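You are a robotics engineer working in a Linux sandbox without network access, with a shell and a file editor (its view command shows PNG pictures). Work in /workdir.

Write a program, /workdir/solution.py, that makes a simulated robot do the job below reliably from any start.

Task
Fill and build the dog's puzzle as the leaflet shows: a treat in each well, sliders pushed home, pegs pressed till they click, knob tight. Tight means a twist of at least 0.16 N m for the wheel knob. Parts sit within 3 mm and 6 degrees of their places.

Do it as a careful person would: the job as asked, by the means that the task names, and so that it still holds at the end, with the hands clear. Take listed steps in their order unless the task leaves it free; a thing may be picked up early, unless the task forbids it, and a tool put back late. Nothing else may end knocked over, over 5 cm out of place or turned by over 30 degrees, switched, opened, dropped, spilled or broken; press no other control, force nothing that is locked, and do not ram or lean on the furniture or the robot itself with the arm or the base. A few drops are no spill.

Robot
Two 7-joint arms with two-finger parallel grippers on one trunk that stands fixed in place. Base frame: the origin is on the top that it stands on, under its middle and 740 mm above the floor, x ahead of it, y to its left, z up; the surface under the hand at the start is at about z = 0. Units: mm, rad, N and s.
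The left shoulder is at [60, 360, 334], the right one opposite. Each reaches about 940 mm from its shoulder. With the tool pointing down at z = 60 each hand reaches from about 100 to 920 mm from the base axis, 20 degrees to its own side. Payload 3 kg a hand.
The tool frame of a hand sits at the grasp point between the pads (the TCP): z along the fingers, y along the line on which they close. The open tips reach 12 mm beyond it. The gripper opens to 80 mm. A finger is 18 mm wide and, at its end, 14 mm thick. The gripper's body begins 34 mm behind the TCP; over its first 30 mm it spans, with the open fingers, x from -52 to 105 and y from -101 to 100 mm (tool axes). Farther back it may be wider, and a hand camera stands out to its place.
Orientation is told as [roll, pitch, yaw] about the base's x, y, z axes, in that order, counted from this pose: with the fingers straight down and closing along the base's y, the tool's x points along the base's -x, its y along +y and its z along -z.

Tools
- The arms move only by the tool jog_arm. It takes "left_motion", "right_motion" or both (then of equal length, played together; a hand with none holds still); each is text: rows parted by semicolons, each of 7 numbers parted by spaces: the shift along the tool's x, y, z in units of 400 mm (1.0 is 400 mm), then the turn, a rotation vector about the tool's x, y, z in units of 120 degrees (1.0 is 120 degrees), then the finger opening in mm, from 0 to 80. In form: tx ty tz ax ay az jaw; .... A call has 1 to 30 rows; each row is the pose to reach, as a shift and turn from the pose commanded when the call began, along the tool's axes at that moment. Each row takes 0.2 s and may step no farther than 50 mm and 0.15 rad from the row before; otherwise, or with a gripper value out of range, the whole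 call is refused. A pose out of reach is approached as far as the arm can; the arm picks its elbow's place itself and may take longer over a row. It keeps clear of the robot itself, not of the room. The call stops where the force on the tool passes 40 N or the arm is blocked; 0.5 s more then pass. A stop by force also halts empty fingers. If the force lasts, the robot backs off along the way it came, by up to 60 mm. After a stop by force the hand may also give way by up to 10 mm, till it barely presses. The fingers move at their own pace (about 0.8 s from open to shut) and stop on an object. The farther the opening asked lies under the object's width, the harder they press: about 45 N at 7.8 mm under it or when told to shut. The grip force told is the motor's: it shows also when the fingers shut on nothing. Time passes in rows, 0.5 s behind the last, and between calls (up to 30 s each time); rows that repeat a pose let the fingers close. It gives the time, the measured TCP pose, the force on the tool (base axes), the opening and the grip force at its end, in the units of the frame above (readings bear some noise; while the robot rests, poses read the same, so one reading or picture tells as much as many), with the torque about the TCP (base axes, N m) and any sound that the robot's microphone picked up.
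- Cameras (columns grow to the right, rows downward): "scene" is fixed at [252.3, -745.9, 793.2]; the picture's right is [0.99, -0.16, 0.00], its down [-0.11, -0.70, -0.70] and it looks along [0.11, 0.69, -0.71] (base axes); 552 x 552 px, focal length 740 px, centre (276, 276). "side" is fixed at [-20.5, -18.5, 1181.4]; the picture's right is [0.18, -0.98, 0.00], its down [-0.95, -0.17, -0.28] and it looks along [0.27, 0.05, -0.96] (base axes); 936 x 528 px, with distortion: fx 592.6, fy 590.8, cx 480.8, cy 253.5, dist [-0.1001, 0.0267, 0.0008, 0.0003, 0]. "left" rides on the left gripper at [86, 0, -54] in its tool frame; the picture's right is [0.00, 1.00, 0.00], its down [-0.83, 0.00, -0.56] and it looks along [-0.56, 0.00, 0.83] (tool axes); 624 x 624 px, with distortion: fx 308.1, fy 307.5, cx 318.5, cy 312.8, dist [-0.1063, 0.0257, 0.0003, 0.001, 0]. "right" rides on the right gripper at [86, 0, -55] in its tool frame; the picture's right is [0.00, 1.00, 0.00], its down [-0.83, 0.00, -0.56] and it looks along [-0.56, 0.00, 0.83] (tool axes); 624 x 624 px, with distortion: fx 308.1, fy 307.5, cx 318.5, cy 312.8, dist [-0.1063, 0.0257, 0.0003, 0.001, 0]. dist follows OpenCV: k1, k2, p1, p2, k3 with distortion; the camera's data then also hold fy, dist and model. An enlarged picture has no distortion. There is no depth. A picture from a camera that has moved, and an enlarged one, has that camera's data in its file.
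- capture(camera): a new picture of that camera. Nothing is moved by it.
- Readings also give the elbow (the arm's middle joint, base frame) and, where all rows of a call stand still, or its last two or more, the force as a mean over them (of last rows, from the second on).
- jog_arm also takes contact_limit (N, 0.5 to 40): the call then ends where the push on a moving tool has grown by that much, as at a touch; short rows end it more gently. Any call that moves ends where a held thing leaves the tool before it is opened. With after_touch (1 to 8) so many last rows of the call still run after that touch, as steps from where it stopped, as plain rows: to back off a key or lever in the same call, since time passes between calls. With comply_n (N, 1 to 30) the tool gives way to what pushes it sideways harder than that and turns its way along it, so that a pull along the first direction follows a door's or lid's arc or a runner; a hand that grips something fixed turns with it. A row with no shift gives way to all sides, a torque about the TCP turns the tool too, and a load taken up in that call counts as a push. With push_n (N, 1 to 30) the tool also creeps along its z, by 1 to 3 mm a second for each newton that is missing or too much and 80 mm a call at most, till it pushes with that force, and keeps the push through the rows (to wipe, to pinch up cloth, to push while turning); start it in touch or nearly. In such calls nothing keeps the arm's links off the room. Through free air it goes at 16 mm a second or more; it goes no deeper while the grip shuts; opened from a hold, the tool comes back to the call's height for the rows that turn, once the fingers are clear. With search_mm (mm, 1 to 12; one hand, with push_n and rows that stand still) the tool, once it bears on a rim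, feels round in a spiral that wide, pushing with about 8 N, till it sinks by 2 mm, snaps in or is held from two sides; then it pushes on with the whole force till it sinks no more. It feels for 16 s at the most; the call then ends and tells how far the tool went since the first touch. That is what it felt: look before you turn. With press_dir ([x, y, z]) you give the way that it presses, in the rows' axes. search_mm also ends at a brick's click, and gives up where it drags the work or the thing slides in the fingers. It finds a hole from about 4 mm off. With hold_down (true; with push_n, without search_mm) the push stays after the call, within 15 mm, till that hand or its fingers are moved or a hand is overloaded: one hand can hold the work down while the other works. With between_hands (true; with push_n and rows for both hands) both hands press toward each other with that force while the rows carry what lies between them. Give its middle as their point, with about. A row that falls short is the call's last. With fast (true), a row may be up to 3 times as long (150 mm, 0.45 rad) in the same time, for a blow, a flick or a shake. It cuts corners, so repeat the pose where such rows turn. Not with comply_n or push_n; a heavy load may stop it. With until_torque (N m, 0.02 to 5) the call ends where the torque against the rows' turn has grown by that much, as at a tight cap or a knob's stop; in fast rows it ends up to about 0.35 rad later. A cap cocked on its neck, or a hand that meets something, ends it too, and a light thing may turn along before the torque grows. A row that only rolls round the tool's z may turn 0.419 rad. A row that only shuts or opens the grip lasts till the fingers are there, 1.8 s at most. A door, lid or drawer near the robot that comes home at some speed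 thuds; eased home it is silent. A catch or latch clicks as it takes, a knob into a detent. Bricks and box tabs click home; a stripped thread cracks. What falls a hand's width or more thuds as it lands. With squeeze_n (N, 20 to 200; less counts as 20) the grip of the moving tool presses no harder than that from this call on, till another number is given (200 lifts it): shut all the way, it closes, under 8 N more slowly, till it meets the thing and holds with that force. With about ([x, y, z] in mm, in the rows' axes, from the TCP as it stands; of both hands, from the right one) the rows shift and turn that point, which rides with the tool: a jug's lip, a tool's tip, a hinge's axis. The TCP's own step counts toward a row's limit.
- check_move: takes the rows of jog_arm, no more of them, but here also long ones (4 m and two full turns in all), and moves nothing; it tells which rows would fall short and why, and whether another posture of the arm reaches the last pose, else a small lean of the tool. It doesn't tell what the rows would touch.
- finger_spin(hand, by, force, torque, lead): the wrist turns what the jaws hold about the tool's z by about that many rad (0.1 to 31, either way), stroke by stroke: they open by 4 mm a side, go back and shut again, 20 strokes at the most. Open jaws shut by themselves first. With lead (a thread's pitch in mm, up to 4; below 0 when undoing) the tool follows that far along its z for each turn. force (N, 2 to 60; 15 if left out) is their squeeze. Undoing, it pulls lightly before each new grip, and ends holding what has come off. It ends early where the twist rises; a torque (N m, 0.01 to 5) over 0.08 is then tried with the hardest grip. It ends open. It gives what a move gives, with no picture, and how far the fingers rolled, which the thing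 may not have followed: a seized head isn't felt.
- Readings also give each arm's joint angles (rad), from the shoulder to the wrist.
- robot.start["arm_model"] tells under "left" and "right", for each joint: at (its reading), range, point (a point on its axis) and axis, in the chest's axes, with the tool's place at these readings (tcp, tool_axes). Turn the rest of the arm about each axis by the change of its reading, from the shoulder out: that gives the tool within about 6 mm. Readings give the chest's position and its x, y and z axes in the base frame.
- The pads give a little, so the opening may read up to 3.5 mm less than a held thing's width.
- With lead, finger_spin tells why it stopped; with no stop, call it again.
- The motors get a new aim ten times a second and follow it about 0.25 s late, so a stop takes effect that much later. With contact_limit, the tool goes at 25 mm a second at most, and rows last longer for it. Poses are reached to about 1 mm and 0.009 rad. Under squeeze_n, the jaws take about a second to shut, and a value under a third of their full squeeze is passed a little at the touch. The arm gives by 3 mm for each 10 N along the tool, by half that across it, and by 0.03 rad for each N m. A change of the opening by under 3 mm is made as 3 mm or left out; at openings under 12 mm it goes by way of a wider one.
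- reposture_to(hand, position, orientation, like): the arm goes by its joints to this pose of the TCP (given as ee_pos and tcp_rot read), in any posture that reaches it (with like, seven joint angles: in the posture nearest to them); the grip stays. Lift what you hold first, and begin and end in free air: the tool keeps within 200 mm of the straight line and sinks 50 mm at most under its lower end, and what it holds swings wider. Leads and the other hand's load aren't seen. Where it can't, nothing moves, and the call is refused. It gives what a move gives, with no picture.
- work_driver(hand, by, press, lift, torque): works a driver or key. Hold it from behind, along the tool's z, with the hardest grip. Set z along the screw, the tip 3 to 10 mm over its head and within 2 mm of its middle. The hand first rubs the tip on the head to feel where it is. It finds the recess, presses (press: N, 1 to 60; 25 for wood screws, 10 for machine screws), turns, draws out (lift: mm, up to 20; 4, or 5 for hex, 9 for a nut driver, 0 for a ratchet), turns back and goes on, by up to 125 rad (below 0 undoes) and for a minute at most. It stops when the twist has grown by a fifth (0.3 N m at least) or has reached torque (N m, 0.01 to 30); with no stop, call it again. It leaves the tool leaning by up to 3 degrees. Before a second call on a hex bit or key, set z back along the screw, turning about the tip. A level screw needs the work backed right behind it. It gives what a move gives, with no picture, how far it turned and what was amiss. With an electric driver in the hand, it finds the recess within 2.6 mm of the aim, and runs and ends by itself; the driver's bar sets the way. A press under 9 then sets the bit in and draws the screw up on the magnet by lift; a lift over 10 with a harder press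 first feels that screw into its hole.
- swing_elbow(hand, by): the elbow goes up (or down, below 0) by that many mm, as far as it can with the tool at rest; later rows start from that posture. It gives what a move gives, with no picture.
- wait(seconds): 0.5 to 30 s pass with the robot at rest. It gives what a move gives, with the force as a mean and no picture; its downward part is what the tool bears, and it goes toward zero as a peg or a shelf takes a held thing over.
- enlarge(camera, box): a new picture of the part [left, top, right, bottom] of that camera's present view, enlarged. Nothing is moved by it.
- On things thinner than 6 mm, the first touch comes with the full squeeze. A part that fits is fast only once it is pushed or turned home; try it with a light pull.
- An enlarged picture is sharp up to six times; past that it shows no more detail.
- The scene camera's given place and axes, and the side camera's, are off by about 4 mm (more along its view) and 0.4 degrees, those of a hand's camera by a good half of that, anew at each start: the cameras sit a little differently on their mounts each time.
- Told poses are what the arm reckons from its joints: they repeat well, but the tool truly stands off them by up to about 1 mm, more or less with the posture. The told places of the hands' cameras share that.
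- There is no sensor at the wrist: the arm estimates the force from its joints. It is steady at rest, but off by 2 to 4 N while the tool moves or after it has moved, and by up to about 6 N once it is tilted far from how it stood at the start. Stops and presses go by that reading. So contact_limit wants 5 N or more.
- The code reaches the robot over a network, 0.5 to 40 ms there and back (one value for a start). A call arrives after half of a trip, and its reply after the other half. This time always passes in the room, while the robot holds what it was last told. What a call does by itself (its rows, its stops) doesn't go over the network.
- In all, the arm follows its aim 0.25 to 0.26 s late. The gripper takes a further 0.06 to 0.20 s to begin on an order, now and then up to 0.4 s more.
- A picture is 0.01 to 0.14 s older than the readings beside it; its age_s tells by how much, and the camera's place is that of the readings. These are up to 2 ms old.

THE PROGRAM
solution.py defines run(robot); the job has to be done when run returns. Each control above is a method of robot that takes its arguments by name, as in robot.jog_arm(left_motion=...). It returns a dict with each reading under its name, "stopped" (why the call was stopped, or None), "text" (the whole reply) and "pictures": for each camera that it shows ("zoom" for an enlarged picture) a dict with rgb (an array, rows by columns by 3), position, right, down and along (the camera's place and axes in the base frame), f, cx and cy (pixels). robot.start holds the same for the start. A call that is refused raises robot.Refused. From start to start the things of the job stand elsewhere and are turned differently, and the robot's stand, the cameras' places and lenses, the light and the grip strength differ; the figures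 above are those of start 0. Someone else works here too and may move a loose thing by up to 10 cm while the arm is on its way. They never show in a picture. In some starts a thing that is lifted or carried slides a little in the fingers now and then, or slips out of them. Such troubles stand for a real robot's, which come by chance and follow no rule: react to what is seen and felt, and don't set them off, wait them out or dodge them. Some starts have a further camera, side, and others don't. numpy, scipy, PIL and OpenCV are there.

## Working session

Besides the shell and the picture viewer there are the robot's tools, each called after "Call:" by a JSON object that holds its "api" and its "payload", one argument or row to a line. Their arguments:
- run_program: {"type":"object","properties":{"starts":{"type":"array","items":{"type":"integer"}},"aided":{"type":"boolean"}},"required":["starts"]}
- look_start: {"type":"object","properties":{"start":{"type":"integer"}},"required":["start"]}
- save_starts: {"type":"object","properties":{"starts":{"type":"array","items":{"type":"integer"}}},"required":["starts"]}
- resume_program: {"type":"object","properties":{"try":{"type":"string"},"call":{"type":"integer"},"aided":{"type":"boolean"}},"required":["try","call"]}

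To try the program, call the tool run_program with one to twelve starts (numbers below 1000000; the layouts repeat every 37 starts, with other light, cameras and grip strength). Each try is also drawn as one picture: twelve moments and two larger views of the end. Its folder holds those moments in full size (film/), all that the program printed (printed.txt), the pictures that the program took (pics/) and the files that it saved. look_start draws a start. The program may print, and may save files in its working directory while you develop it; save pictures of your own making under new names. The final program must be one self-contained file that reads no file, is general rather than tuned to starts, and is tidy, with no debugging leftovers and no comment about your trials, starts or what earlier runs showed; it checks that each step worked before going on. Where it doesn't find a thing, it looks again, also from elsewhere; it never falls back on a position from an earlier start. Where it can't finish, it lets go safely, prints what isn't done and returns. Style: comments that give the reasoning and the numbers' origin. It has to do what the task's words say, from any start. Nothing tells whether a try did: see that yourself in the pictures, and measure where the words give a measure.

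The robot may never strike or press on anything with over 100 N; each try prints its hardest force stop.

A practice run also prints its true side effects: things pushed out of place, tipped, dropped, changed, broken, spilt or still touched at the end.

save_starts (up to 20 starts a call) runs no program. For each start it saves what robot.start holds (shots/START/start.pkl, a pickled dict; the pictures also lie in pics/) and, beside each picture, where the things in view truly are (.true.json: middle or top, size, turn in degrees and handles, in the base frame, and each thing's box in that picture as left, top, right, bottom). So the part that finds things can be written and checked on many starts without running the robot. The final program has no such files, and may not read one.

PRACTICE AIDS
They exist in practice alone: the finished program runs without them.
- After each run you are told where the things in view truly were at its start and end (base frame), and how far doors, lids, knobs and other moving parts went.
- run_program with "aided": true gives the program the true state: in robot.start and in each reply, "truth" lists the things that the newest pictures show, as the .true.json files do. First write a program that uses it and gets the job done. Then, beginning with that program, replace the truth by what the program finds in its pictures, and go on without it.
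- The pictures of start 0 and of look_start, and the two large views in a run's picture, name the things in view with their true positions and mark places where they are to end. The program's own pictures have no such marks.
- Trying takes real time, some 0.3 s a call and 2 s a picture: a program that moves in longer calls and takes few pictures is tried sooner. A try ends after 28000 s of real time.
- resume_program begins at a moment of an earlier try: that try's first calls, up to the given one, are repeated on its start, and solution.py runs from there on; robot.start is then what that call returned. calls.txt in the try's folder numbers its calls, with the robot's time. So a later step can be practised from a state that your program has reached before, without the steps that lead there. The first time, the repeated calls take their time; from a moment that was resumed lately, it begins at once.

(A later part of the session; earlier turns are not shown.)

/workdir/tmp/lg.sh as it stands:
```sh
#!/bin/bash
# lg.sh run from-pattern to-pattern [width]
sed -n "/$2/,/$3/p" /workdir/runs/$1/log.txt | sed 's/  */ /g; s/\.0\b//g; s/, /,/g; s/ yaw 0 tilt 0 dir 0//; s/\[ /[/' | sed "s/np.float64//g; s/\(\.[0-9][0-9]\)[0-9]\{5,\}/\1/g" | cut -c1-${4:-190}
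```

```bash
cd /workdir; tmp/lg.sh 024_start20 '==== second slider attempt 0' '==== second slider attempt 2' 200 | head -30; grep -h 'grip slider' runs/*/log.txt | awk '{print $6,$5}' | sort | uniq -c | sort -k1nr | head; grep -h 'grip slider' runs/02*/log.txt | head -20
```

```text
[553.8] ==== second slider attempt 0 call 353
[553.8] plan slider [462.4,-513.8,16.4] yaw 13.5 tilt 116 dir -77 -> None 0.1s
[558.8] approach right [459.3,-513.7,15] yaw -92 lean -0 hover 75 cost 0.7 ok q [-0.6,0.2,0.2,2.6,-0.2,0.3,1.4]
[558.8] locate v135 slider [462.4,-513.8,16.4] -> [463.8,-515.2,13.2] yaw 14 tilt 0 dir 0 0.6 0.92 [([464,-517,14],-167,0)] 0.4s
[558.8] plan slider [463.8,-515.2,13.2] yaw 14 tilt 0 dir 0 -> ((2.03),'right',None) 0.1s
[561.3] approach right [464.6,-518.1,25.4] yaw -76 lean 30 hover 85.39 cost 0.77 ok q [-1,0.4,0.5,2.4,0.3,0.8,0.6]
[561.3] locate v137 slider [463.8,-515.2,13.2] -> [463.8,-516.6,13.2] yaw 13.5 tilt 0 dir 0 0.71 0.97 [([464,-517,14],-167,0)] 0.4s
[561.3] plan slider [463.8,-516.6,13.2] yaw 13.5 tilt 0 dir 0 -> ((1.8),'right',None) 0.1s
[565.3] lower right err [0.6,-0.9,0.5] F [-1,0.1,1.9]
second slider: the fingers stopped at 14 mm,not on the slider
[569.7] ==== second slider attempt 1 call 366
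[569.7] search slider True
[572.3] board [139] [314,-208.9] -84.4 score 0.81 moved [0,-0.7] [([314,-208,37],-84,0)]
[572.3] locate v141 slider [416.6,-378.2,33.2] -> None 0.2s
[574] call swing_elbow right {'by': 18.53} at [384.9,-166.2,200.6] F [0.1,1.7,2.7] q3 0.54
[575.9] locate v143 slider [462,-516,13.2] -> [461.7,-517.2,13.2] yaw 13.6 tilt 0 dir 0 0.59 0.94 [([463,-517,14],-167,0)] 0.3s
[575.9] plan slider [461.7,-517.2,13.2] yaw 13.6 tilt 0 dir 0 -> ((1.96),'right',None) 0.1s
[578.5] approach right [462.4,-520.1,25.4] yaw -76 lean 30 hover 85.39 cost 0.71 ok q [-0.5,0.3,-0,2.3,0.5,0.9,0.4]
[578.5] locate v145 slider [461.7,-517.2,13.2] -> [463.4,-516.7,13.2] yaw 13.3 tilt 0 dir 0 0.77 0.98 [([463,-517,14],-167,0)] 0.2s
[578.5] plan slider [463.4,-516.7,13.2] yaw 13.3 tilt 0 dir 0 -> ((1.78),'right',None) 0.1s
[581.7] lower right err [0.2,0.4,0] F [-1.3,-0.1,1.7]
second slider: the fingers stopped at 14 mm,not on the slider
[585.5] ==== second slider attempt 2 call 384
      8 25.2 gap
      4 13.3 gap
      2 14.0 gap
      2 25.3 gap
      1 13.9 gap
      1 25.1 gap
[ 548.6]   grip slider gap 13.9 load [-0.2, -0.0, 9.5] 
[ 579.3]   grip slider gap 13.3 load [0.0, 0.0, 8.5] 
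[ 423.7]   grip slider gap 25.2 load [-1.4, 0.0, 11.1] 
[ 460.6]   grip slider gap 25.2 load [-0.4, -0.0, 8.4] 
[ 424.6]   grip slider gap 25.2 load [-1.1, -0.0, 11.2] 
[ 459.7]   grip slider gap 25.2 load [0.4, 0.0, 8.9] 
[ 478.8]   grip slider gap 25.2 load [0.1, 0.0, 9.6] 
[ 511.4]   grip slider gap 25.2 load [-0.9, 0.0, 10.1] 
[ 529.3]   grip slider gap 25.1 load [-4.6, -0.0, 11.8] 
[ 419.0]   grip slider gap 25.3 load [-5.7, -0.0, 11.5] 
[ 462.1]   grip slider gap 25.3 load [-0.3, 0.0, 9.6] 
[ 445.3]   grip slider gap 13.3 load [-0.1, 0.0, 9.7] 
[ 490.1]   grip slider gap 25.2 load [-6.5, 0.0, 10.7] 
```

```bash
cd /workdir; tmp/lg.sh 024_start20 '==== wheel attempt 0' '==== first slider attempt 0' 210 | grep -v reposture | head -110
```

```text
[243.3] ==== wheel attempt 0 call 197
[243.3] plan wheel [564.1,121.9,10.9] yaw 105.4 tilt 0 dir 0 -> ((0.49),'left',None) 0.1s
[245.8] approach left [564.1,121.9,20.5] yaw 75 lean -0 hover 80.5 cost 0.16 ok q [0.5,0.5,-0.1,2.2,0.1,0.5,1.7]
[245.8] locate v80 wheel [564.1,121.9,10.9] -> [565.4,122.4,10.9] yaw 105.3 tilt 0 dir 0 0.77 0.97 [([566,122,11],105,0)] 0.1s
[245.8] plan wheel [565.4,122.4,10.9] yaw 105.3 tilt 0 dir 0 -> ((0.34),'left',None) 0.2s
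[248.9] lower left err [-0.2,0,-0.5] F [-0.5,2.4,-0.2]
[251] grip wheel gap 28.7 load [-0.1,-0,8.9] 
[251] approach left [354.8,-206.3,50.9] yaw -115 lean -0 hover 110.9 cost 0.2 REFUSED q [0.6,0.4,-0.1,2.2,0.1,0.5,1.7]
wheel: the wheel can't be put there as it is held
[252.2] set_down
[253.2] approach left [564,122.9,20.4] yaw 75 lean -0 hover 80.4 cost 0 ok q [0.6,0.4,-0.1,2.2,0.1,0.5,1.7]
[253.2] load v82 [-0.1,0.2,9] change [0,0.2,0] [-0,-0,-0] score [0.74,0.77,0.76] base [563.9,123.6,71.3] yaw 105.4 tilt 0 dir 165 [([564,123,72],105,1)]
[255.8] lower left err [-0.1,-0.3,0.1] F [-0.7,2.2,-0.6]
[257.6] locate v84 wheel [563.9,122.7,11] -> [563.6,123.3,11] yaw 104.9 tilt 0 dir 0 0.79 0.97 [([564,122,11],105,0)] 0.1s
[257.6] ==== wheel attempt 1 call 214
[257.6] plan wheel [563.6,123.3,11] yaw 104.9 tilt 0 dir 0 -> ((0.53),'left',None) 0.3s
[259.3] approach left [563.6,123.3,20.5] yaw 45 lean -0 hover 80.5 cost 0.2 ok q [0.5,0.4,-0,2.2,0,0.5,1.2]
[259.3] locate v86 wheel [563.6,123.3,11] -> [563.9,123.1,10.9] yaw 104.8 tilt 0 dir 0 0.78 0.97 [([564,122,11],105,0)] 0.2s
[259.3] plan wheel [563.9,123.1,10.9] yaw 104.8 tilt 0 dir 0 -> ((0.33),'left',None) 0.1s
[262.3] lower left err [-0.1,-0.3,-0.6] F [-2,2.1,-1.5]
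[264.3] grip wheel gap 29 load [-0.2,0,9.2] 
[264.3] approach left [354.9,-206.4,51.1] yaw -145 lean -0 hover 111.1 cost 0.2 REFUSED q [0.5,0.4,-0,2.2,0,0.5,1.2]
wheel: the wheel can't be put there as it is held
[265.6] set_down
[266.7] approach left [563.9,122.9,20.6] yaw 45 lean -0 hover 80.6 cost 0 ok q [0.5,0.4,-0,2.2,0,0.5,1.2]
[266.7] load v88 [-0.1,0.2,9.2] change [0,0.2,0] [0,0,-0] score [0.74,0.76,0.76] base [563.9,123.3,72.4] yaw 104.7 tilt 0 dir -45 [([564,123,72],104,0)]
[269.2] lower left err [0.2,-0.5,-0.2] F [-0.3,1.4,-0.4]
[271.3] locate v90 wheel [564.2,122.5,11] -> [563.8,122.8,10.9] yaw 104.4 tilt 0 dir 0 0.79 0.96 [([564,122,11],104,0)] 0.2s
[271.3] ==== wheel attempt 2 call 231
[271.3] plan wheel [563.8,122.8,10.9] yaw 104.4 tilt 0 dir 0 -> ((0.66),'left',None) 0.4s
[273.3] approach left [563.8,122.8,20.5] yaw 15 lean -0 hover 80.5 cost 0.2 ok q [0.3,0.4,0.1,2.2,-0.1,0.5,0.8]
[273.3] locate v92 wheel [563.8,122.8,10.9] -> [564.4,122.8,10.9] yaw 108.4 tilt 0 dir 0 0.75 0.95 [([564,122,11],104,0)] 0.4s
[273.3] plan wheel [564.4,122.8,10.9] yaw 108.4 tilt 0 dir 0 -> ((0.51),'left',None) 0.4s
[275] approach left [564.4,122.8,20.5] yaw 30 lean -0 hover 80.5 cost 0.17 ok q [0.4,0.4,0,2.2,-0,0.5,1]
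[275] locate v94 wheel [564.4,122.8,10.9] -> [564.4,122.6,10.9] yaw 102.1 tilt 0 dir 0 0.78 0.96 [([564,122,11],104,0)] 0.2s
[275] plan wheel [564.4,122.6,10.9] yaw 102.1 tilt 0 dir 0 -> ((0.55),'left',None) 0.3s
[276.4] approach left [564.4,122.6,20.5] yaw 15 lean -0 hover 80.5 cost 0.18 ok q [0.3,0.4,0.1,2.2,-0.1,0.5,0.8]
[276.4] locate v96 wheel [564.4,122.6,10.9] -> [564.3,122.8,10.9] yaw 107.4 tilt 0 dir 0 0.76 0.96 [([564,122,11],104,0)] 0.2s
[276.4] plan wheel [564.3,122.8,10.9] yaw 107.4 tilt 0 dir 0 -> ((0.57),'left',None) 0.4s
[279.8] lower left err [0,0.1,-0.3] F [-1.6,2.1,-1.2]
[281.8] grip wheel gap 29 load [-0,-0,9.3] 
[281.8] approach left [354.8,-206.4,51.2] yaw -178 lean -0 hover 111.2 cost 0.43 REFUSED q [0.3,0.4,0.1,2.2,-0.1,0.5,0.8]
wheel: the wheel can't be put there as it is held
[282.9] set_down
[283.9] approach left [564,123,20.7] yaw 15 lean -0 hover 80.7 cost 0 ok q [0.3,0.4,0.1,2.2,-0.1,0.5,0.8]
[283.9] load v98 [-0.1,0.3,9.2] change [-0,0.3,-0.1] [0,0,0] score [0.68,0.7,0.7] base [563.9,123.3,70.7] yaw 107.2 tilt 0 dir 0 [([564,123,71],104,0)]
[286.5] lower left err [0.1,-0,0.5] F [0.1,1.8,-1.4]
[288.6] locate v100 wheel [564.1,123,11] -> [563.8,123,11] yaw 106.6 tilt 0 dir 0 0.77 0.96 [([564,123,11],104,0)] 0.1s
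[288.6] ==== wheel attempt 3 call 254
[288.6] plan wheel [563.8,123,11] yaw 106.6 tilt 0 dir 0 -> ((0.81),'left',None) 0.7s
[292.7] approach left [563.8,123,20.5] yaw -135 lean -0 hover 80.5 cost 0.43 ok q [-0.2,0.5,0.6,2.2,-0.6,0.6,-1.5]
[292.7] locate v102 wheel [563.8,123,11] -> [563.5,121.3,11] yaw 103.8 tilt 0 dir 0 0.85 0.83 [([564,123,11],104,0)] 0.3s
[292.7] plan wheel [563.5,121.3,11] yaw 103.8 tilt 0 dir 0 -> ((0.43),'left',None) 0.2s
[296] lower left err [0.7,0,0] F [-0.2,2.8,0.5]
[297.8] grip wheel gap 29 load [-0.5,-0,9.4] 
[300.8] approach left [354.3,-206.8,51.4] yaw 36 lean -0 hover 111.4 cost 0.2 ok q [0.9,0.6,0.2,1.9,-0.2,0.7,1.8]
[300.8] board [103] [315,-208.9] -85.08 score 0.85 moved [0.1,0.9] [([315,-210,37],-85,0)]
[300.8] load v104 [0.4,0.1,9.5] change [1,0.1,0.1] [0,-0,-0] score [0.64,0.76,0.76] base [355,-207.3,103.3] yaw -85 tilt 0 dir 48 [([355,-207,103],-85,0)]
[304.5] lower left err [0.4,-0.2,-0.1] F [-0.5,2.3,-0.7]
[306.3] board [105] [315.2,-208.9] -85.05 score 0.84 moved [0.2,-0] [([315,-210,37],-85,0)]
[306.3] inspect v105 wheel -> [-0.6,40,41.9] yaw -0.1 tilt 0 dir 0 0.81 [-0.6,40,41.9] yaw -0.1 tilt 0 dir 0 [([-0.5,40,42],0,0)]
[306.3] ==== collar attempt 0 call 270
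[306.3] plan collar [489.4,-84.3,4.5] -> ((0.98),'left',None) 0.1s
[308] approach left [489.4,-84.3,15.8] yaw -0 lean -0 hover 75.75 cost 0.38 ok q [0.6,0.6,0.3,1.9,-0.2,0.6,0.9]
[308] locate v108 collar [489.4,-84.3,4.5] -> [490.9,-84,4.5] 0.94 0.8 [([490,-84,5],170,0)] 0.1s
[308] plan collar [490.9,-84,4.5] -> ((0.74),'left',None) 0.1s
[310.6] lower left err [0.6,-0.6,0.9] F [-1.7,1.2,-0.6]
[312.4] grip collar gap 22.4 load [0,0,11.9] 
[313.6] approach left [355.1,-205.5,69.3] yaw -15 lean -0 hover 129.3 cost 0.6 ok q [0.8,0.6,0.4,1.9,-0.3,0.8,1]
[313.6] board [109] [315.4,-209.4] -85.15 score 0.86 moved [0.2,-0.5] [([315,-210,37],-85,0)]
[313.6] load v110 [0.3,-0,12.2] change [0.2,-0,0.3] [0,0,0] score [0.95,0.95,0.95] base [355,-206.3,118.5] yaw -15.1 tilt 0 dir -150 [([355,-206,119],156,0)]
[316.7] lower left err [0,-0,0.1] F [0.1,1.4,-0.5]
[319] board [111] [315.2,-209.2] -85.15 score 0.85 moved [-0.2,0.2] [([315,-210,37],-85,0)]
[319] inspect v111 collar -> [-0.2,40.4,57.4] yaw -0 tilt 0 dir 0 0.93 [-0.2,40.4,57.4] yaw -0 tilt 0 dir 0 [([0.2,39.9,58],241.1,0)]
[319] ==== knob attempt 0 call 286
[319] plan knob [392.1,157,9] -> ((0.41),'left',None) 0.1s
[321.1] approach left [392.1,157,17] yaw 30 lean -0 hover 77 cost 0.21 ok q [0.4,0.1,0.1,2.8,-0.1,0.2,1.1]
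[321.1] locate v114 knob [392.1,157,9] -> [393,157.8,9] 0.86 0.98 [] 0.1s
[321.1] plan knob [393,157.8,9] -> ((0.25),'left',None) 0.1s
[324] lower left err [-0.5,0.4,-0.7] F [-0.8,1.7,-1.6]
[326.5] grip knob gap 32.3 load [-0.4,-0,7.3] 
[328.3] approach left [354.7,-205.8,86.8] yaw -0 lean -0 hover 146.8 cost 0.2 ok q [0.7,0.5,0.4,1.9,-0.3,0.8,1.3]
[328.3] board [115] [315.5,-209.3] -85.16 score 0.83 moved [0.3,-0.1] [([315,-210,37],-85,0)]
[328.3] load v116 [0.3,0,8.2] change [0.6,0,0.9] [-0,-0,-0] score [0.89,0.92,0.92] base [355.2,-206.3,135.8] yaw -30 tilt 1 dir -103 []
[330.5] lower left err [-0.4,-0.7,1.5] F [-2.2,3.8,1.7]
[335.5] call jog_arm left {'push_n': 8,'search_mm': 3.5,'press_dir': [-2.91e-19,3.86e-19,0.99]} the left tool went since the first touch: [-0.6,1.2,-2.8] | stopped in row 2 (left hand): it sank and bears again,
[344.4] call finger_spin left {'by': 3.14,'force': 15,'torque': 0.25,'lead': 1.25} fingers rolled: 3.142 | strokes: 2 at [355.2,-206.2,80.4] F [-1.6,1.9,-1.7] q3 0.76
[346.2] board [117] [315.1,-209.3] -84.96 score 0.76 moved [-0.4,-0] [([315,-209,37],-85,0)]
[346.2] inspect v117 knob -> [0.2,41,79.5] yaw -0 tilt 0 dir 0 0.88 [0.2,41,79.5] yaw -0 tilt 0 dir 0 []
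[347.8] call swing_elbow left {'by': 32.94} at [355.5,-205.6,147.9] F [-2.2,0.5,-1.2] q3 0.39
[348.8] approach left [354.9,-205.8,83.2] yaw -150 lean -0 hover 143.2 cost 0.36 ok q [0.8,0.5,0.3,1.9,-0.2,0.8,-1.4]
[348.8] board [119] [314.9,-209.4] -85.12 score 0.79 moved [-0.2,-0.1] [([315,-209,37],-85,0)]
[351.8] lower left err [-0.3,-1.1,-0.2] F [-1,1,-1.5]
knob: the controller broke the call off; the robot may have moved
[418.9] ==== knob attempt 1 call 312
[418.9] board [120] [314.2,-208.1] -84.65 score 0.77 moved [-0.6,1.3] [([315,-208,37],-84,0)]
[418.9] inspect v120 knob -> [0.4,43,79.5] yaw -0 tilt 0 dir 0 0.65 [0.4,43,79.5] yaw -0 tilt 0 dir 0 []
[419.9] approach left [354.1,-204.4,83.2] yaw -165 lean -0 hover 143.2 cost 0.35 ok q [0.5,0.6,0.6,1.9,-0.5,0.8,-1.5]
[419.9] board [122] [314.1,-208.4] -84.76 score 0.74 moved [-0.2,-0.3] [([315,-208,37],-84,0)]
[422.8] lower left err [-0.2,-0.2,0.2] F [0,1.9,-2]
[491.1] call finger_spin left {'by': 31,'force': 15,'torque': 0.25,'lead': 1.25} fingers rolled: 17.802 | strokes: 7 at [354.1,-204,79.9] F [-1.5,2.7,-0.4] q3 0.89
[516.1] call finger_spin left {'by': 31,'force': 15,'torque': 0.25,'lead': 1.25} fingers rolled: 0.489 | strokes: 2 | stopped: the twist at the wrist rose to the torque asked for at [354.1,-204.1,79.8] F [-0.8,
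[517.9] board [123] [315.1,-208.4] -84.72 score 0.86 moved [1,0.1] [([314,-208,37],-84,0)]
[517.9] inspect v123 knob -> [-1.1,40.2,70.9] yaw -0 tilt 0 dir 0 0.86 [-1.1,40.2,70.9] yaw -0 tilt 0 dir 0 []
[517.9] ==== first slider attempt 0 call 325
```

```bash
cd /workdir; wc -l src/*.py; cat src/a_head.py src/b_motion.py
```

```text
    84 src/a_head.py
   262 src/b_motion.py
   135 src/c_shapes.py
   273 src/d_view.py
    69 src/e_colour.py
   218 src/f_find.py
   235 src/g_scene.py
   385 src/h_plan.py
   374 src/i_worker.py
   359 src/j_job.py
  2394 total
"""Fills and builds the dog's treat puzzle in the order of its leaflet.

Units are mm, rad, N and s. Things are found with the two hand cameras only, since the fixed
cameras stand too far off for fits of a millimetre and the side camera may be missing.
"""
import contextlib
import math
import re
from dataclasses import dataclass, replace

import cv2
import numpy as np
from scipy import ndimage
from scipy.spatial.transform import Rotation

UP = np.array([0.0, 0.0, 1.0])


class Trouble(Exception):
    """A step did not go as planned; the caller looks again and tries anew."""


class Misfit(Trouble):
    """A hand holds its load in a way that won't do; it has to be set down and taken again."""


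# ---------------------------------------------------------------------------------------------
# Small geometry
# ---------------------------------------------------------------------------------------------

FINGERS_DOWN = np.diag([-1.0, 1.0, -1.0])  # the tool's axes at roll = pitch = yaw = 0


def turn(rotvec):
    return Rotation.from_rotvec(rotvec).as_matrix()


def rotvec_of(matrix):
    return Rotation.from_matrix(matrix).as_rotvec()


def angle_between(axes, other):
    return np.linalg.norm(rotvec_of(axes.T @ other))


def turn_z(angle):
    c, s = math.cos(angle), math.sin(angle)
    return np.array([[c, -s, 0.0], [s, c, 0.0], [0.0, 0.0, 1.0]])


def attitude(yaw, lean=0.0):
    """Tool axes with the closing line level. A lean above 0 raises the camera's side."""
    c, s = math.cos(lean), math.sin(lean)
    return turn_z(yaw) @ np.array([[c, 0.0, s], [0.0, 1.0, 0.0], [-s, 0.0, c]]) @ FINGERS_DOWN


def yaw_and_lean(axes):
    yaw = math.atan2(-axes[0, 1], axes[1, 1])
    along = turn_z(-yaw) @ axes[:, 2]
    return yaw, math.atan2(-along[0], -along[2])


def wrap(angle, period=2 * math.pi):
    return (angle + period / 2) % period - period / 2


def unit(vector):
    return np.asarray(vector, float) / np.linalg.norm(vector)


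def level(angle):
    """The level direction at this angle from the base's x."""
    return np.array([math.cos(angle), math.sin(angle), 0.0])


def heading(vector):
    return math.atan2(vector[1], vector[0])


def apart(a, b):
    """Distance as seen from above."""
    return math.hypot(a[0] - b[0], a[1] - b[1])


# ---------------------------------------------------------------------------------------------
# The arms
# ---------------------------------------------------------------------------------------------

WRIST = 207.0  # from the TCP back to the wrist, by the arm model
OUT_OF_REACH = "out of reach"


class Chain:
    """One arm's kinematics, from robot.start["arm_model"], for many poses at a time."""

    def __init__(self, model, chest):
        self.at = np.array(model["at"])
        self.limits = np.array(model["range"])
        self.points = np.array(model["point"]) + chest
        self.axes = np.array([unit(axis) for axis in model["axis"]])
        self.tcp = np.array(model["tcp"]) + chest
        self.tool = Rotation.from_matrix(np.array(model["tool_axes"]).T).as_matrix()
        self.shoulder = self.points[1]
        self.sense = np.sign(self.axes[0, 2])  # the two arms count their roll joints oppositely

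    def forward(self, joints):
        """TCP, tool axes, and a point on and the direction of each joint's axis."""
        count = len(joints)
        spin, shift = np.tile(np.eye(3), (count, 1, 1)), np.zeros((count, 3))
        points, axes = np.zeros((count, 7, 3)), np.zeros((count, 7, 3))
        for i in range(7):
            points[:, i] = spin @ self.points[i] + shift
            axes[:, i] = spin @ self.axes[i]
            spin = spin @ turn(np.outer(joints[:, i] - self.at[i], self.axes[i]))
            shift = points[:, i] - spin @ self.points[i]
        return spin @ self.tcp + shift, spin @ self.tool, points, axes

    def solve(self, positions, axes):
        """Elbow-up joints for these poses, and how far they stay from the limits (rad).

        The third joint is held at 0, which keeps the elbow at its highest. A pose that is
        not reached gets a margin of -1.
        """
        positions, axes = np.reshape(positions, (-1, 3)), np.reshape(axes, (-1, 3, 3))
        wrists = positions - WRIST * axes[:, :, 2]
        bearing = np.arctan2(wrists[:, 1] - self.shoulder[1], wrists[:, 0] - self.shoulder[0])
        yaws = np.arctan2(-axes[:, 0, 1], axes[:, 1, 1])
        middle = self.limits[6].mean()
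        joints = np.tile([0.0, 0.2, 0.0, 2.2, 0.0, 0.8, 0.0], (len(positions), 1))
        joints[:, 0] = self.sense * bearing
        joints[:, 6] = wrap(self.sense * (bearing - yaws) - middle) + middle
        free = [0, 1, 3, 4, 5, 6]
        for _ in range(14):
            tcp, tool, points, lines = self.forward(joints)
            miss = np.hstack([(positions - tcp) / 300, rotvec_of(axes @ tool.transpose(0, 2, 1))])
            jacobian = np.concatenate([np.cross(lines, tcp[:, None] - points) / 300, lines], 2)
            jacobian = jacobian[:, free]
            normal = jacobian @ jacobian.transpose(0, 2, 1) + 1e-3 * np.eye(6)
            step = np.linalg.solve(normal, jacobian @ miss[:, :, None])[:, :, 0]
            joints[:, free] += step / np.maximum(1, np.abs(step).max(1) / 0.5)[:, None]
        margin = np.minimum(joints - self.limits[:, 0], self.limits[:, 1] - joints).min(1)
        # An elbow under 0.55 rad is close to stretched (0.47), where the arm turns sluggish.
        margin = np.minimum(margin, joints[:, 3] - 0.55)
        return joints, np.where(np.linalg.norm(miss, axis=1) < 0.004, margin, -1.0)

    def strain(self, joints):
        """How likely the robot is to balk at these postures: 0 for easy ones, about 1 for bad.

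        The bounds are where check_move begins to object: the wrist close to the mast or to the
        other arm's shoulder, bent across the forearm, or rolled far round while it reaches over
        to the other side, where the robot swings the elbow into the mast to spare the last joint.
        """
        tcp, _, points, _ = self.forward(joints)
        arm = np.stack([points[:, [3, 5]].mean(1), points[:, 5], points[:, 6], tcp], 1)[..., :2]
        mast = np.linalg.norm(arm, axis=2).min(1)
        other = np.linalg.norm(arm[:, 1:3] - self.shoulder[:2] * [1, -1], axis=2).min(1)
        across = np.interp(joints[:, 0], (0.3, 0.8), (0, 1))
        return (np.interp(mast, (60, 130), (1, 0)) + np.interp(other, (195, 245), (1, 0))
                + np.interp(abs(joints[:, 4]), (1.0, 2.0), (0, 0.6))
                + np.interp(joints[:, 6], (-2.6, -1.9), (1, 0)) * across)


class Arm:
    """Moves one hand to poses in the base frame and keeps track of what it was told."""

    def __init__(self, link, name):
        self.link, self.name = link, name
        start = link.robot.start
        self.chain = Chain(start["arm_model"][name], np.array(start["chest position"]))
        self.jaw = float(np.clip(self.gap, 0, 80))
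        self.aim, self.aim_axes = self.position, self.axes
        self.unsure = False

    def read(self, key):
        return self.link.readings[f"{self.name}_{key}"]

    @property
    def position(self):
        return np.array(self.read("ee_pos"), float)

    @property
    def axes(self):
        return Rotation.from_euler("xyz", self.read("tcp_rot")).as_matrix() @ FINGERS_DOWN

    @property
    def gap(self):
        return self.read("finger_gap")

    @property
    def joints(self):
        return np.array(self.read("joint angles"), float)

    @property
    def twist(self):
        """How far the shoulder or the wrist is turned out of the posture that plans assume."""
        return max(abs(self.joints[2]), abs(self.joints[4]) - 0.8)

    def rows(self, poses):
        lines = []
        for position, axes, jaw in poses:
            shift = self.aim_axes.T @ (position - self.aim) / 400
            swing = rotvec_of(self.aim_axes.T @ axes) / math.radians(120)
            lines.append(" ".join(f"{value:.6f}" for value in (*shift, *swing, jaw)))
        return {f"{self.name}_motion": "; ".join(lines)}

    def track(self, share=1.0):
        """Rows count from the commanded pose, which isn't told: estimate it from readings."""
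        self.aim = self.aim + share * (self.position - self.aim)
        self.aim_axes = turn(share * rotvec_of(self.axes @ self.aim_axes.T)) @ self.aim_axes

    def call(self, tool, **arguments):
        """A tool that moves this hand by itself."""
        reply = self.link.call(tool, hand=self.name, **arguments)
        self.track()
        self.unsure = True
        return reply

    def play(self, poses, touching=False, **options):
        """Runs the poses as rows. The reply's "stopped" also tells if the arm fell short."""
        for first in range(0, len(poses), 30):
            part = poses[first:first + 30]
            reply = dict(self.link.call("jog_arm", **self.rows(part), **options))
            self.aim, self.aim_axes, self.jaw = part[-1]
            missed = (np.linalg.norm(self.position - self.aim) > 1.5
                      or angle_between(self.axes, self.aim_axes) > 0.03)
            if missed and OUT_OF_REACH in reply["text"]:
                reply["stopped"] = reply["stopped"] or OUT_OF_REACH
            if reply["stopped"] or "push_n" in options or "comply_n" in options:
                self.track()
                self.unsure = True
            elif not touching:
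                # In free air a reading scatters by about 0.4 mm round the commanded pose.
                strayed = np.linalg.norm(self.position - self.aim) > 1.2
                self.track(1.0 if self.unsure or strayed else 0.3)
                self.unsure = False
            if reply["stopped"]:
                break
        return reply

    def straight(self, position=None, axes=None, jaw=None, step=40.0, swing=0.14):
        """Poses along a straight line from the aim, in steps of at most step and swing."""
        position = self.aim if position is None else np.asarray(position, float)
        spin = np.zeros(3) if axes is None else rotvec_of(axes @ self.aim_axes.T)
        jaw = self.jaw if jaw is None else jaw
        shift = position - self.aim
        count = max(1, math.ceil(max(np.linalg.norm(shift) / step, np.linalg.norm(spin) / swing)))
        return [(self.aim + shift * k / count, turn(spin * k / count) @ self.aim_axes, jaw)
                for k in range(1, count + 1)]

    def go(self, position=None, axes=None, jaw=None, step=40.0, hold=0, **options):
        poses = self.straight(position, axes, jaw, step)
        return self.play(poses + poses[-1:] * hold, **options)

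    def polar(self, position, axes, joints):
        """A pose as the wrist's radius and bearing from the shoulder, height, roll and lean."""
        yaw, lean = yaw_and_lean(axes)
        away = position - WRIST * axes[:, 2] - self.chain.shoulder
        roll = -self.chain.sense * joints[6]  # roughly; it tells which way round the wrist is
        return np.array([math.hypot(away[0], away[1]), heading(away), position[2],
                         roll + wrap(yaw - heading(away) - roll), lean])

    def pose_at(self, polar):
        radius, bearing, height, roll, lean = polar
        axes = attitude(bearing + roll, lean)
        position = self.chain.shoulder + radius * level(bearing) + WRIST * axes[:, 2]
        position[2] = height
        return position, axes

    def corners(self, goal, height, inset):
        """The corners of a way to the goal: up, round the shoulder at this height, and down.

        Going round the shoulder keeps the wrist within its turn and the elbow from folding
        shut, which it does with the wrist nearer than about 320 mm. The inset (rad) swings the
        corners forward, away from the mast, and stands the tool upright between them.
        """
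        ends = [self.polar(self.aim, self.aim_axes, self.joints),
                self.polar(goal.middle, goal.axes, self.chain.solve(goal.middle, goal.axes)[0][0])]
        vias = [end.copy() for end in ends if height]
        for via in vias:
            via[0], via[2] = np.clip(via[0], 340, 770), max(via[2], height)
            if inset:
                via[1], via[4] = via[1] - np.clip(via[1], -inset, inset), 0
        return [ends[0], *vias, ends[1]]

    def route(self, corners, pace):
        """Poses through the corners; pace is the share of the longest fast rows."""
        poses = []
        if abs(self.aim_axes[2, 1]) > 0.03:  # the corners have the closing line level
            poses = [pose[:2] for pose in self.straight(*self.pose_at(corners[0]))]
        for a, b in zip(corners, corners[1:]):
            change = b - a
            angle = math.hypot(change[1] + change[3], change[4])
            swing = WRIST * math.hypot((change[1] + change[3]) * max(abs(a[4]), abs(b[4])),
                                       change[4])
            length = math.hypot(change[0], change[1] * max(a[0], b[0]), change[2]) + swing
            count = math.ceil(max(length / 150, angle / 0.45) / pace - 0.02)
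            poses += [self.pose_at(a + change * k / count) for k in range(1, count + 1)]
        return poses or [self.pose_at(corners[-1])]

    def falls_short(self, poses):
        """Whether check_move, which also knows the robot's own body, objects to these poses."""
        picks = np.unique(np.linspace(0, len(poses) - 1, 30).astype(int))
        reply = self.link.robot.check_move(**self.rows([poses[k] for k in picks]))
        return "fall short" in reply["text"]

    def raise_elbow(self):
        """The elbow drifts sideways over many moves; it is put back up before it gets far."""
        joints, margin = self.chain.solve(self.position, self.axes)
        if margin[0] > 0.03:
            elbows = self.chain.forward(np.array([joints[0], self.joints]))[2][:, 3]
            if np.linalg.norm(elbows[0] - elbows[1]) > 110:
                self.call("swing_elbow", by=float(elbows[0][2] - elbows[1][2]))

    def untwist(self):
        """Goes by the joints into the elbow-up posture, high over the table and straight ahead.

        The robot refuses to change its posture by much at once, so this takes small steps:
        first up, then round, then the wrist. The upper arm keeps a slant, as its roll can't be
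        steered while it stands upright.
        """
        slant = math.copysign(0.35, self.joints[1])
        home = np.array([0, slant, 0, 1.5, 0, math.pi - 1.5 - slant, 0])
        for group in ([1, 3], [0, 2], [4, 5, 6]):
            start, goal = self.joints, self.joints
            goal[group] = home[group]
            steps = np.linspace(start, goal, math.ceil(abs(goal - start).max() / 0.4) + 1)[1:]
            for joints, position, axes in zip(steps, *self.chain.forward(steps)[:2]):
                orientation = Rotation.from_matrix(axes @ FINGERS_DOWN).as_euler("xyz")
                with contextlib.suppress(self.link.robot.Refused):  # the next step may get through
                    self.call("reposture_to", position=position.tolist(),
                              orientation=orientation.tolist(), like=joints.tolist())


class Link:
    """The robot, with its latest readings."""

    def __init__(self, robot):
        self.robot = robot
        self.readings = dict(robot.start)

    def call(self, tool, **arguments):
        reply = getattr(self.robot, tool)(**arguments)
        self.readings.update(reply)
        return reply
```

```bash
cd /workdir; cat src/j_job.py
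```

```text
# ---------------------------------------------------------------------------------------------
# The leaflet's steps
# ---------------------------------------------------------------------------------------------

TRIES = 12
KNOB_TORQUE = 0.25  # N m: the 0.16 asked for, and half as much again for the reading's error
KNOB_RUN = 2 * math.pi * 8 / KNOB_PITCH  # rad, from the thread's start down to the collar
HANDLE = 13.0  # from a slider's middle to the end of its handle


class Job(Worker):
    """Does the leaflet's steps and checks each of them."""

    def __init__(self, robot):
        super().__init__(robot)
        self.mishaps = (Trouble, robot.Refused, np.linalg.LinAlgError, cv2.error)
        self.fast = set()  # the places whose parts were felt to go on, in or under something
        self.screwed = 0.0  # how far the knob has been turned on its thread
        self.done, self.doubtful = set(), set()

    # Putting a part in

    def goal(self, place):
        board, shape = self.scene.board, place.kind.shape
        goal = Goal(board.to_base(place.entry), board.yaw if place.kind.period else None)
        if shape is TREAT:
            # The fingers don't fit into a well, so a treat is let go in the well's mouth, or
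            # between the lips of a channel, and falls the rest. It lands in the middle only
            # if it is level then, and if the camera has had its top in sight.
            goal.slack, goal.give, goal.leans = BOARD_TOP + 8 - WELL_FLOOR, 0.12, (-0.3, 1.1)
        elif shape is PEG:
            goal.slack = 1.5
        elif shape is KNOB:  # the wrist has to turn it about its own axis
            goal.leans, goal.slop, goal.give = (0, 0), 0.04, 0.02
        return goal

    def fetch(self, place):
        """Gives a hand that holds the place's part in a way that suits the place."""
        if self.active.load:
            return self.active
        kind, goal = place.kind, self.goal(place)
        things = [thing for thing in self.scene.loose if thing.kind is kind]
        if not things:
            raise Trouble(f"no {kind.name} is to be seen")
        plans = [self.planner(thing).plan(thing, goal, direct_only=True) for thing in things]
        thing = things[np.argmin([plan.cost if plan else math.inf for plan in plans])]
        for _ in range(4):
            hand, stop = self.take(thing, goal)
            if stop is None:
                return hand
            thing = self.set_down(hand, stop)
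        raise Trouble(f"the {kind.name} can't be turned the right way")

    def insert(self, hand, place, attempt):
        put = self.bring(hand, lambda: self.goal(place), on_board=True)
        shape, seat = place.kind.shape, put.tool.middle[2]
        if shape is KNOB and np.linalg.norm(hand.load.pose.middle[:2]) > 2.5:
            raise Misfit("the knob sits too far off the wrist's axis")
        short = self.lower(put, seat + max(0, place.rim - hand.load.carried_by(put.tool).foot) + 4)
        # Where a part has met the rim, a light push in a spiral finds the way in. That would
        # dent a treat, and it can turn the wheel, which therefore gets a new look first.
        if short > 1.5 and shape is not TREAT and (shape is not WHEEL or attempt):
            hand.go(hold=1, push_n=8, search_mm=3.5, press_dir=(hand.aim_axes.T @ -UP).tolist())
            short = hand.position[2] - seat
        if short > (1.2 if shape is TREAT else 2.0):  # a treat that touches the rim would tumble
            raise Trouble(f"the {place.kind.name} stays {short:.1f} mm above its seat")
        self.scene.placed[place.name], hand.load = place.thing(place.entry), None
        if shape is KNOB:  # half a turn makes the thread take before the fingers let go
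            hand.go(hold=1, push_n=6)
            self.screwed = hand.spin(math.pi, KNOB_TORQUE)[0]
        elif shape in (WHEEL, COLLAR):
            self.fast.add(place.name)
        self.let_go(hand, put.hover)

    # Checking a part

    def stands_proud(self, place):
        """Whether a peg or the knob has yet to go down; its height is open till then."""
        return self.scene.placed[place.name].foot > place.home[2] + 1

    def likeliest(self, place, view):
        """The part's pose by colour, along what freedom it has in its place; None if not found."""
        pose, kind = self.scene.placed[place.name].pose, place.kind
        twists, materials = [np.zeros(6)], kind.materials
        points = kind.shape.rings[-1] * [0.75, 0.75, 1]
        if kind.shape is WHEEL:  # the board and a treat show through its window
            twists = [np.r_[0, 0, 0, 0.05 * step * UP] for step in range(-63, 63)]
            points = 0.8 * WHEEL.window + 0.2 * WHEEL.window.mean(0)
            materials = ("teal", *SHADED_TREAT)
        elif kind.shape is SLIDER:
            twists = [np.r_[0, y - pose.middle[1], 0, 0, 0, 0] for y in range(-70, 64, 2)]
            points = 0.85 * SLIDER.hull[::8]
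        poses = [pose.moved(twist).carried_by(self.scene.board) for twist in twists]
        shares = share(view, np.array([pose.to_base(points) for pose in poses]), *materials)
        best = np.argmax(shares - 0.001 * np.abs(twists) @ [1, 1, 1, WINDOW, WINDOW, WINDOW])
        return poses[best] if shares[best] > 0.3 else None

    def inspect(self, place, hand, view, covers):
        """The part's pose in the board's frame, if this view shows it in its place."""
        scene, shape = self.scene, place.kind.shape
        believed = scene.placed[place.name].pose
        if shape is TREAT:
            return believed if scene.shows_treat(view, place) else None
        start = self.likeliest(place, view)
        if not start:
            return None
        freedom = shifts(2 * X_AXIS, 2 * Y_AXIS) + (swings(0.1 * UP) if place.kind.period else [])
        pose, score = fit([hand.zoom(view, start.middle, shape)], shape, start, freedom, (5, 2),
                          covers, above=BOARD_TOP + 0.5)
        pose = pose.seen_from(scene.board)
        # A part that sits too high also seems shifted, by half as much, to a slanting camera.
        off = np.linalg.norm((pose.middle - believed.middle)[:1 if shape is SLIDER else 2])
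        return pose if score > 0.3 and off < (6 if self.stands_proud(place) else 2.5) else None

    def measure(self, place):
        """The part's pose in the board's frame, or None if two clear views don't show it there."""
        scene, shape = self.scene, place.kind.shape
        thing = scene.placed[place.name]
        face = thing.pose.to_base(WHEEL.window if shape is WHEEL else 0.75 * shape.rings[-1])
        hand, eyes, misses = self.active, [], 0
        while misses < 2:
            if len(eyes) > 5:
                raise Trouble(f"the {place.name} is hidden from all sides")
            middle = scene.board.to_base(face.mean(0))
            sight = hand.eye - middle
            if eyes or not np.linalg.norm(sight[:2]) < sight[2] < 280:
                hand = self.viewpoint(middle, eyes)
            eyes.append(hand.eye)
            view, covers = self.see_board(hand), scene.higher_than(thing.top)
            if view and view.shows(scene.board.to_base(face), covers) > 0.7:
                pose = self.inspect(place, hand, view, covers)
                if pose:
                    return pose
                misses += 1
        return None

    def check(self, place):
        """The part's pose in the board's frame. One that isn't there has to be searched for,
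        unless it is held fast: to pull at that would lift the board."""
        pose = self.measure(place)
        self.doubtful.discard(place.name)
        if not pose and place.name not in self.fast:
            del self.scene.placed[place.name]
            raise Trouble(f"the {place.name} is not seen in its place")
        if not pose:
            self.doubtful.add(place.name)
        return pose or self.scene.placed[place.name].pose

    # Bringing a part home

    def reach_with_fingers(self, place, ways):
        """Brings shut fingers above the start of the best of the straight ways over a part.

        ways() gives the TCP's starts, its ends and the tool's axes, where the board now is.
        """
        def choose():
            planner, (*ends, axes) = self.planner(self.scene.placed[place.name]), ways()
            pairs = [pair for hand in self.hands for pair in
                     zip(*(planner.stances(hand, row, axes, 0, 0, 0.5) for row in ends))]
            return handiest(replace(start, cost=max(start.cost, end.cost), onward=(end.tool,))
                            for start, end in pairs if start and end)

        stance = self.home_in(choose, self.see_board, jaw=0)
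        if not stance:
            raise Trouble(f"no hand reaches the {place.name}")
        return stance, stance.onward[0].middle

    def push_home(self, place, seen):
        """Pushes a slider by its handle from behind, which leaves it free to follow its rails."""
        x, tips = place.home[0], BOARD_TOP + 14.5  # over the lips, and 12 mm down the handle

        def ways():
            board = self.scene.board
            axes = np.array([attitude(board.yaw + quarter * math.pi / 2, lean)
                             for quarter in range(4) for lean in GRIP_LEANS[[0, 1, 2, 3, 6]]])
            pads = np.einsum("nij,mj->nmi", axes, box((-9, 9), (-14, 14), spread(-9, 12)))
            heights = tips - pads[..., 2].min(1)
            bearing = pads[..., 2] + heights[:, None] < BOARD_TOP + SLIDER.height
            lead = np.where(bearing, pads @ board.axes[:, 1], -np.inf).max(1)
            return *(board.to_base(np.column_stack([0 * lead + x, y - HANDLE - lead, heights]))
                     for y in (seen.middle[1] - 5, SLIDER_HOME)), axes

        start, end = self.reach_with_fingers(place, ways)
        hand, forward = start.hand, self.scene.board.axes[:, 1]
        if self.lower(start, start.tool.middle[2] + 18) > 2:
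            raise Trouble(f"the fingers met something behind the {place.name}")
        self.fast.add(place.name)
        # The board itself slides at 8 N, so the last stretch is slow and ends at a touch.
        if apart(start.tool.middle, end) > 8:
            hand.go(end - 4 * forward, step=5, touching=True, contact_limit=GUARD)
        hand.go(end + 1.2 * forward, step=1, touching=True, contact_limit=5)
        reached = SLIDER_HOME + min(0, (hand.position - end) @ forward)
        self.scene.placed[place.name] = place.thing((x, reached, BOARD_TOP))
        hand.go(hand.aim - 5 * forward)
        self.rise(hand, start.hover)

    def press_home(self, place):
        """Presses a peg on its top till it clicks."""
        def ways():
            leans = np.tile(GRIP_LEANS[:3], len(YAWS))
            axes = np.array([attitude(YAWS[k // 3], lean) for k, lean in enumerate(leans)])
            tips = np.array([[-9.0 * (lean > 0), 0, 12] for lean in leans])  # what touches first
            top = self.scene.board.to_base(place.entry + PEG.height * UP)
            start = top - np.einsum("nij,nj->ni", axes, tips)
            return start + 2 * UP, start - 6 * UP, axes

        start, end = self.reach_with_fingers(place, ways)
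        hand = start.hand
        if self.lower(start, start.tool.middle[2] + 12) > 2:
            raise Trouble(f"the {place.name} stands too high to be in its hole")
        # The arm gives 3 mm for 10 N, so each deeper aim adds 10 N, up to the 40 N stop.
        for depth in (2.5, 5, 8, 11):
            reply = hand.go(end - depth * UP, step=1.5, touching=True)
            clicked = "snap" in reply["text"]
            if clicked or reply["stopped"]:
                break
        # A peg that is down, without the click being heard now, has clicked before.
        if clicked or hand.position[2] < end[2] + 2:
            self.scene.placed[place.name] = place.thing(place.home)
        if clicked:
            self.fast.add(place.name)
        self.rise(hand, start.hover)

    def regrip(self, place, foot):
        """Brings open fingers straight down past the knob, round a part that is on the post."""
        stack = [thing for thing in self.scene.placed.values()
                 if apart(thing.pose.middle, POST) < 5 and thing.foot > place.home[2] - 1]

        def choose():
            grips = self.planner(*stack).grips(place.thing(foot).carried_by(self.scene.board))
            return next((grip for grip in grips if grip.tool.axes[2, 2] < -0.999), None)

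        grip = self.home_in(choose, self.see_board, jaw=2 * KNOB.radius + APPROACH)
        if not grip:
            raise Trouble(f"no hand reaches the {place.name} from straight above")
        if self.lower(grip, POST_TOP + 35) > 2:
            raise Trouble(f"the fingers met something beside the {place.name}")
        grip.hand.width = 2 * KNOB.radius + 2
        return grip

    def turn_wheel(self, place, seen):
        grip = self.regrip(place, place.home)
        hand = grip.hand
        hand.go(jaw=0, touching=True, squeeze_n=20)
        hand.go(axes=turn_z(-seen.yaw) @ hand.aim_axes, touching=True)
        self.let_go(hand, grip.hover)

    def tighten(self, place):
        """Screws the knob down its thread till the twist rises.

        One that gets stiff before half of its run sits askew, and one that never does has not
        taken the thread: either is taken off again.
        """
        grip = self.regrip(place, np.mean([place.home, place.entry], 0))
        hand, stiff = grip.hand, False
        hand.go(touching=True, squeeze_n=200)  # the last turn needs the hardest grip
        while not stiff and self.screwed < 1.5 * KNOB_RUN:
            rolled, stiff = hand.spin(31.0, KNOB_TORQUE)
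            self.screwed += rolled if stiff else max(rolled, math.pi)
        if stiff and self.screwed > KNOB_RUN / 2:
            self.scene.placed[place.name] = place.thing(place.home)
            self.fast.add(place.name)
            self.let_go(hand, grip.hover)
            return
        for _ in range(4):
            self.screwed = max(0.0, self.screwed - abs(hand.spin(-31.0, 2 * KNOB_TORQUE)[0]))
            if hand.gap < grip.width + 1:  # undoing ends with the fingers shut on what came off
                knob = self.scene.placed.pop(place.name).carried_by(self.scene.board)
                hand.load, hand.jaw = Thing(knob.kind, knob.pose.seen_from(hand.tool)), 0.0
                raise Misfit("the knob did not run down its thread")
        raise Trouble("the knob neither gets tight nor comes off")

    def correction(self, place, seen):
        """What a part that is on the board still needs, or None."""
        shape = place.kind.shape
        if shape is SLIDER and seen.middle[1] < SLIDER_HOME - 1.8:  # the camera errs by 1 mm
            return lambda: self.push_home(place, seen)
        if shape is WHEEL and abs(seen.yaw) > 0.05:  # half of the 6 degrees allowed
            return lambda: self.turn_wheel(place, seen)
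        if self.stands_proud(place):
            return lambda: self.press_home(place) if shape is PEG else self.tighten(place)
        return None

    # The whole job

    def fill(self, place, attempt):
        """One step of the leaflet, taken up wherever an earlier attempt left it."""
        scene, kind = self.scene, place.kind
        if attempt == TRIES // 2 and not self.active.load:  # something may have been misread
            scene.loose.clear()
            self.get_bearings(1)
        if place.name not in scene.placed and not self.active.load:
            at_hand = any(thing.kind is kind for thing in scene.loose)
            if not at_hand or (attempt and scene.missing(kind) > 0):  # one may have been dropped
                self.search(kind, thorough=not at_hand)
        if place.name not in scene.placed:
            self.insert(self.fetch(place), place, attempt)
        for _ in range(3):
            correction = self.correction(place, self.check(place))
            if not correction:
                return
            correction()
        raise Trouble(f"the {place.name} is not home yet")

    def persist(self, what, step):
        """Runs a step till it works, and tells if it did. Each new attempt looks anew."""
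        for attempt in range(TRIES):
            if attempt % 4 == 0:  # what the arms refuse depends on the posture they come from
                self.refused.clear()
            try:
                step(attempt)
                return True
            except self.mishaps as trouble:
                print(f"{what}: {trouble}")
                self.tidy_up(unload=isinstance(trouble, Misfit) or attempt % 3 == 2)
        return False

    def tidy_up(self, unload):
        for _ in range(3):
            try:
                self.recover()
                if unload and self.active.load:
                    self.set_down(self.active)
                return
            except self.mishaps as trouble:
                print(trouble)

    def work(self):
        """Goes through the leaflet, then looks once more at all that can still be seen."""
        if not self.persist("looking round", self.get_bearings):
            return
        in_sight = [place for place in PLACES if place.kind.shape not in (TREAT, COLLAR)]
        for place in PLACES + in_sight:
            self.done.discard(place.name)
            if self.persist(place.name, lambda attempt, place=place: self.fill(place, attempt)):
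                self.done.add(place.name)
            elif place.name not in self.fast:  # the later steps would shut a gap in
                return

    def withdraw(self):
        self.tidy_up(unload=True)
        for hand in sorted(self.hands, key=lambda hand: hand is not self.active):
            with contextlib.suppress(*self.mishaps):
                self.park(hand)

    def report(self):
        left = [place.name for place in PLACES if place.name not in self.done]
        print("Not done: " + ", ".join(left) if left else "The puzzle is filled and built.")
        if self.doubtful:
            print("Felt to go home, but not seen there: " + ", ".join(sorted(self.doubtful)))


def run(robot):
    job = Job(robot)
    try:
        job.work()
    finally:
        job.withdraw()
        job.report()
```

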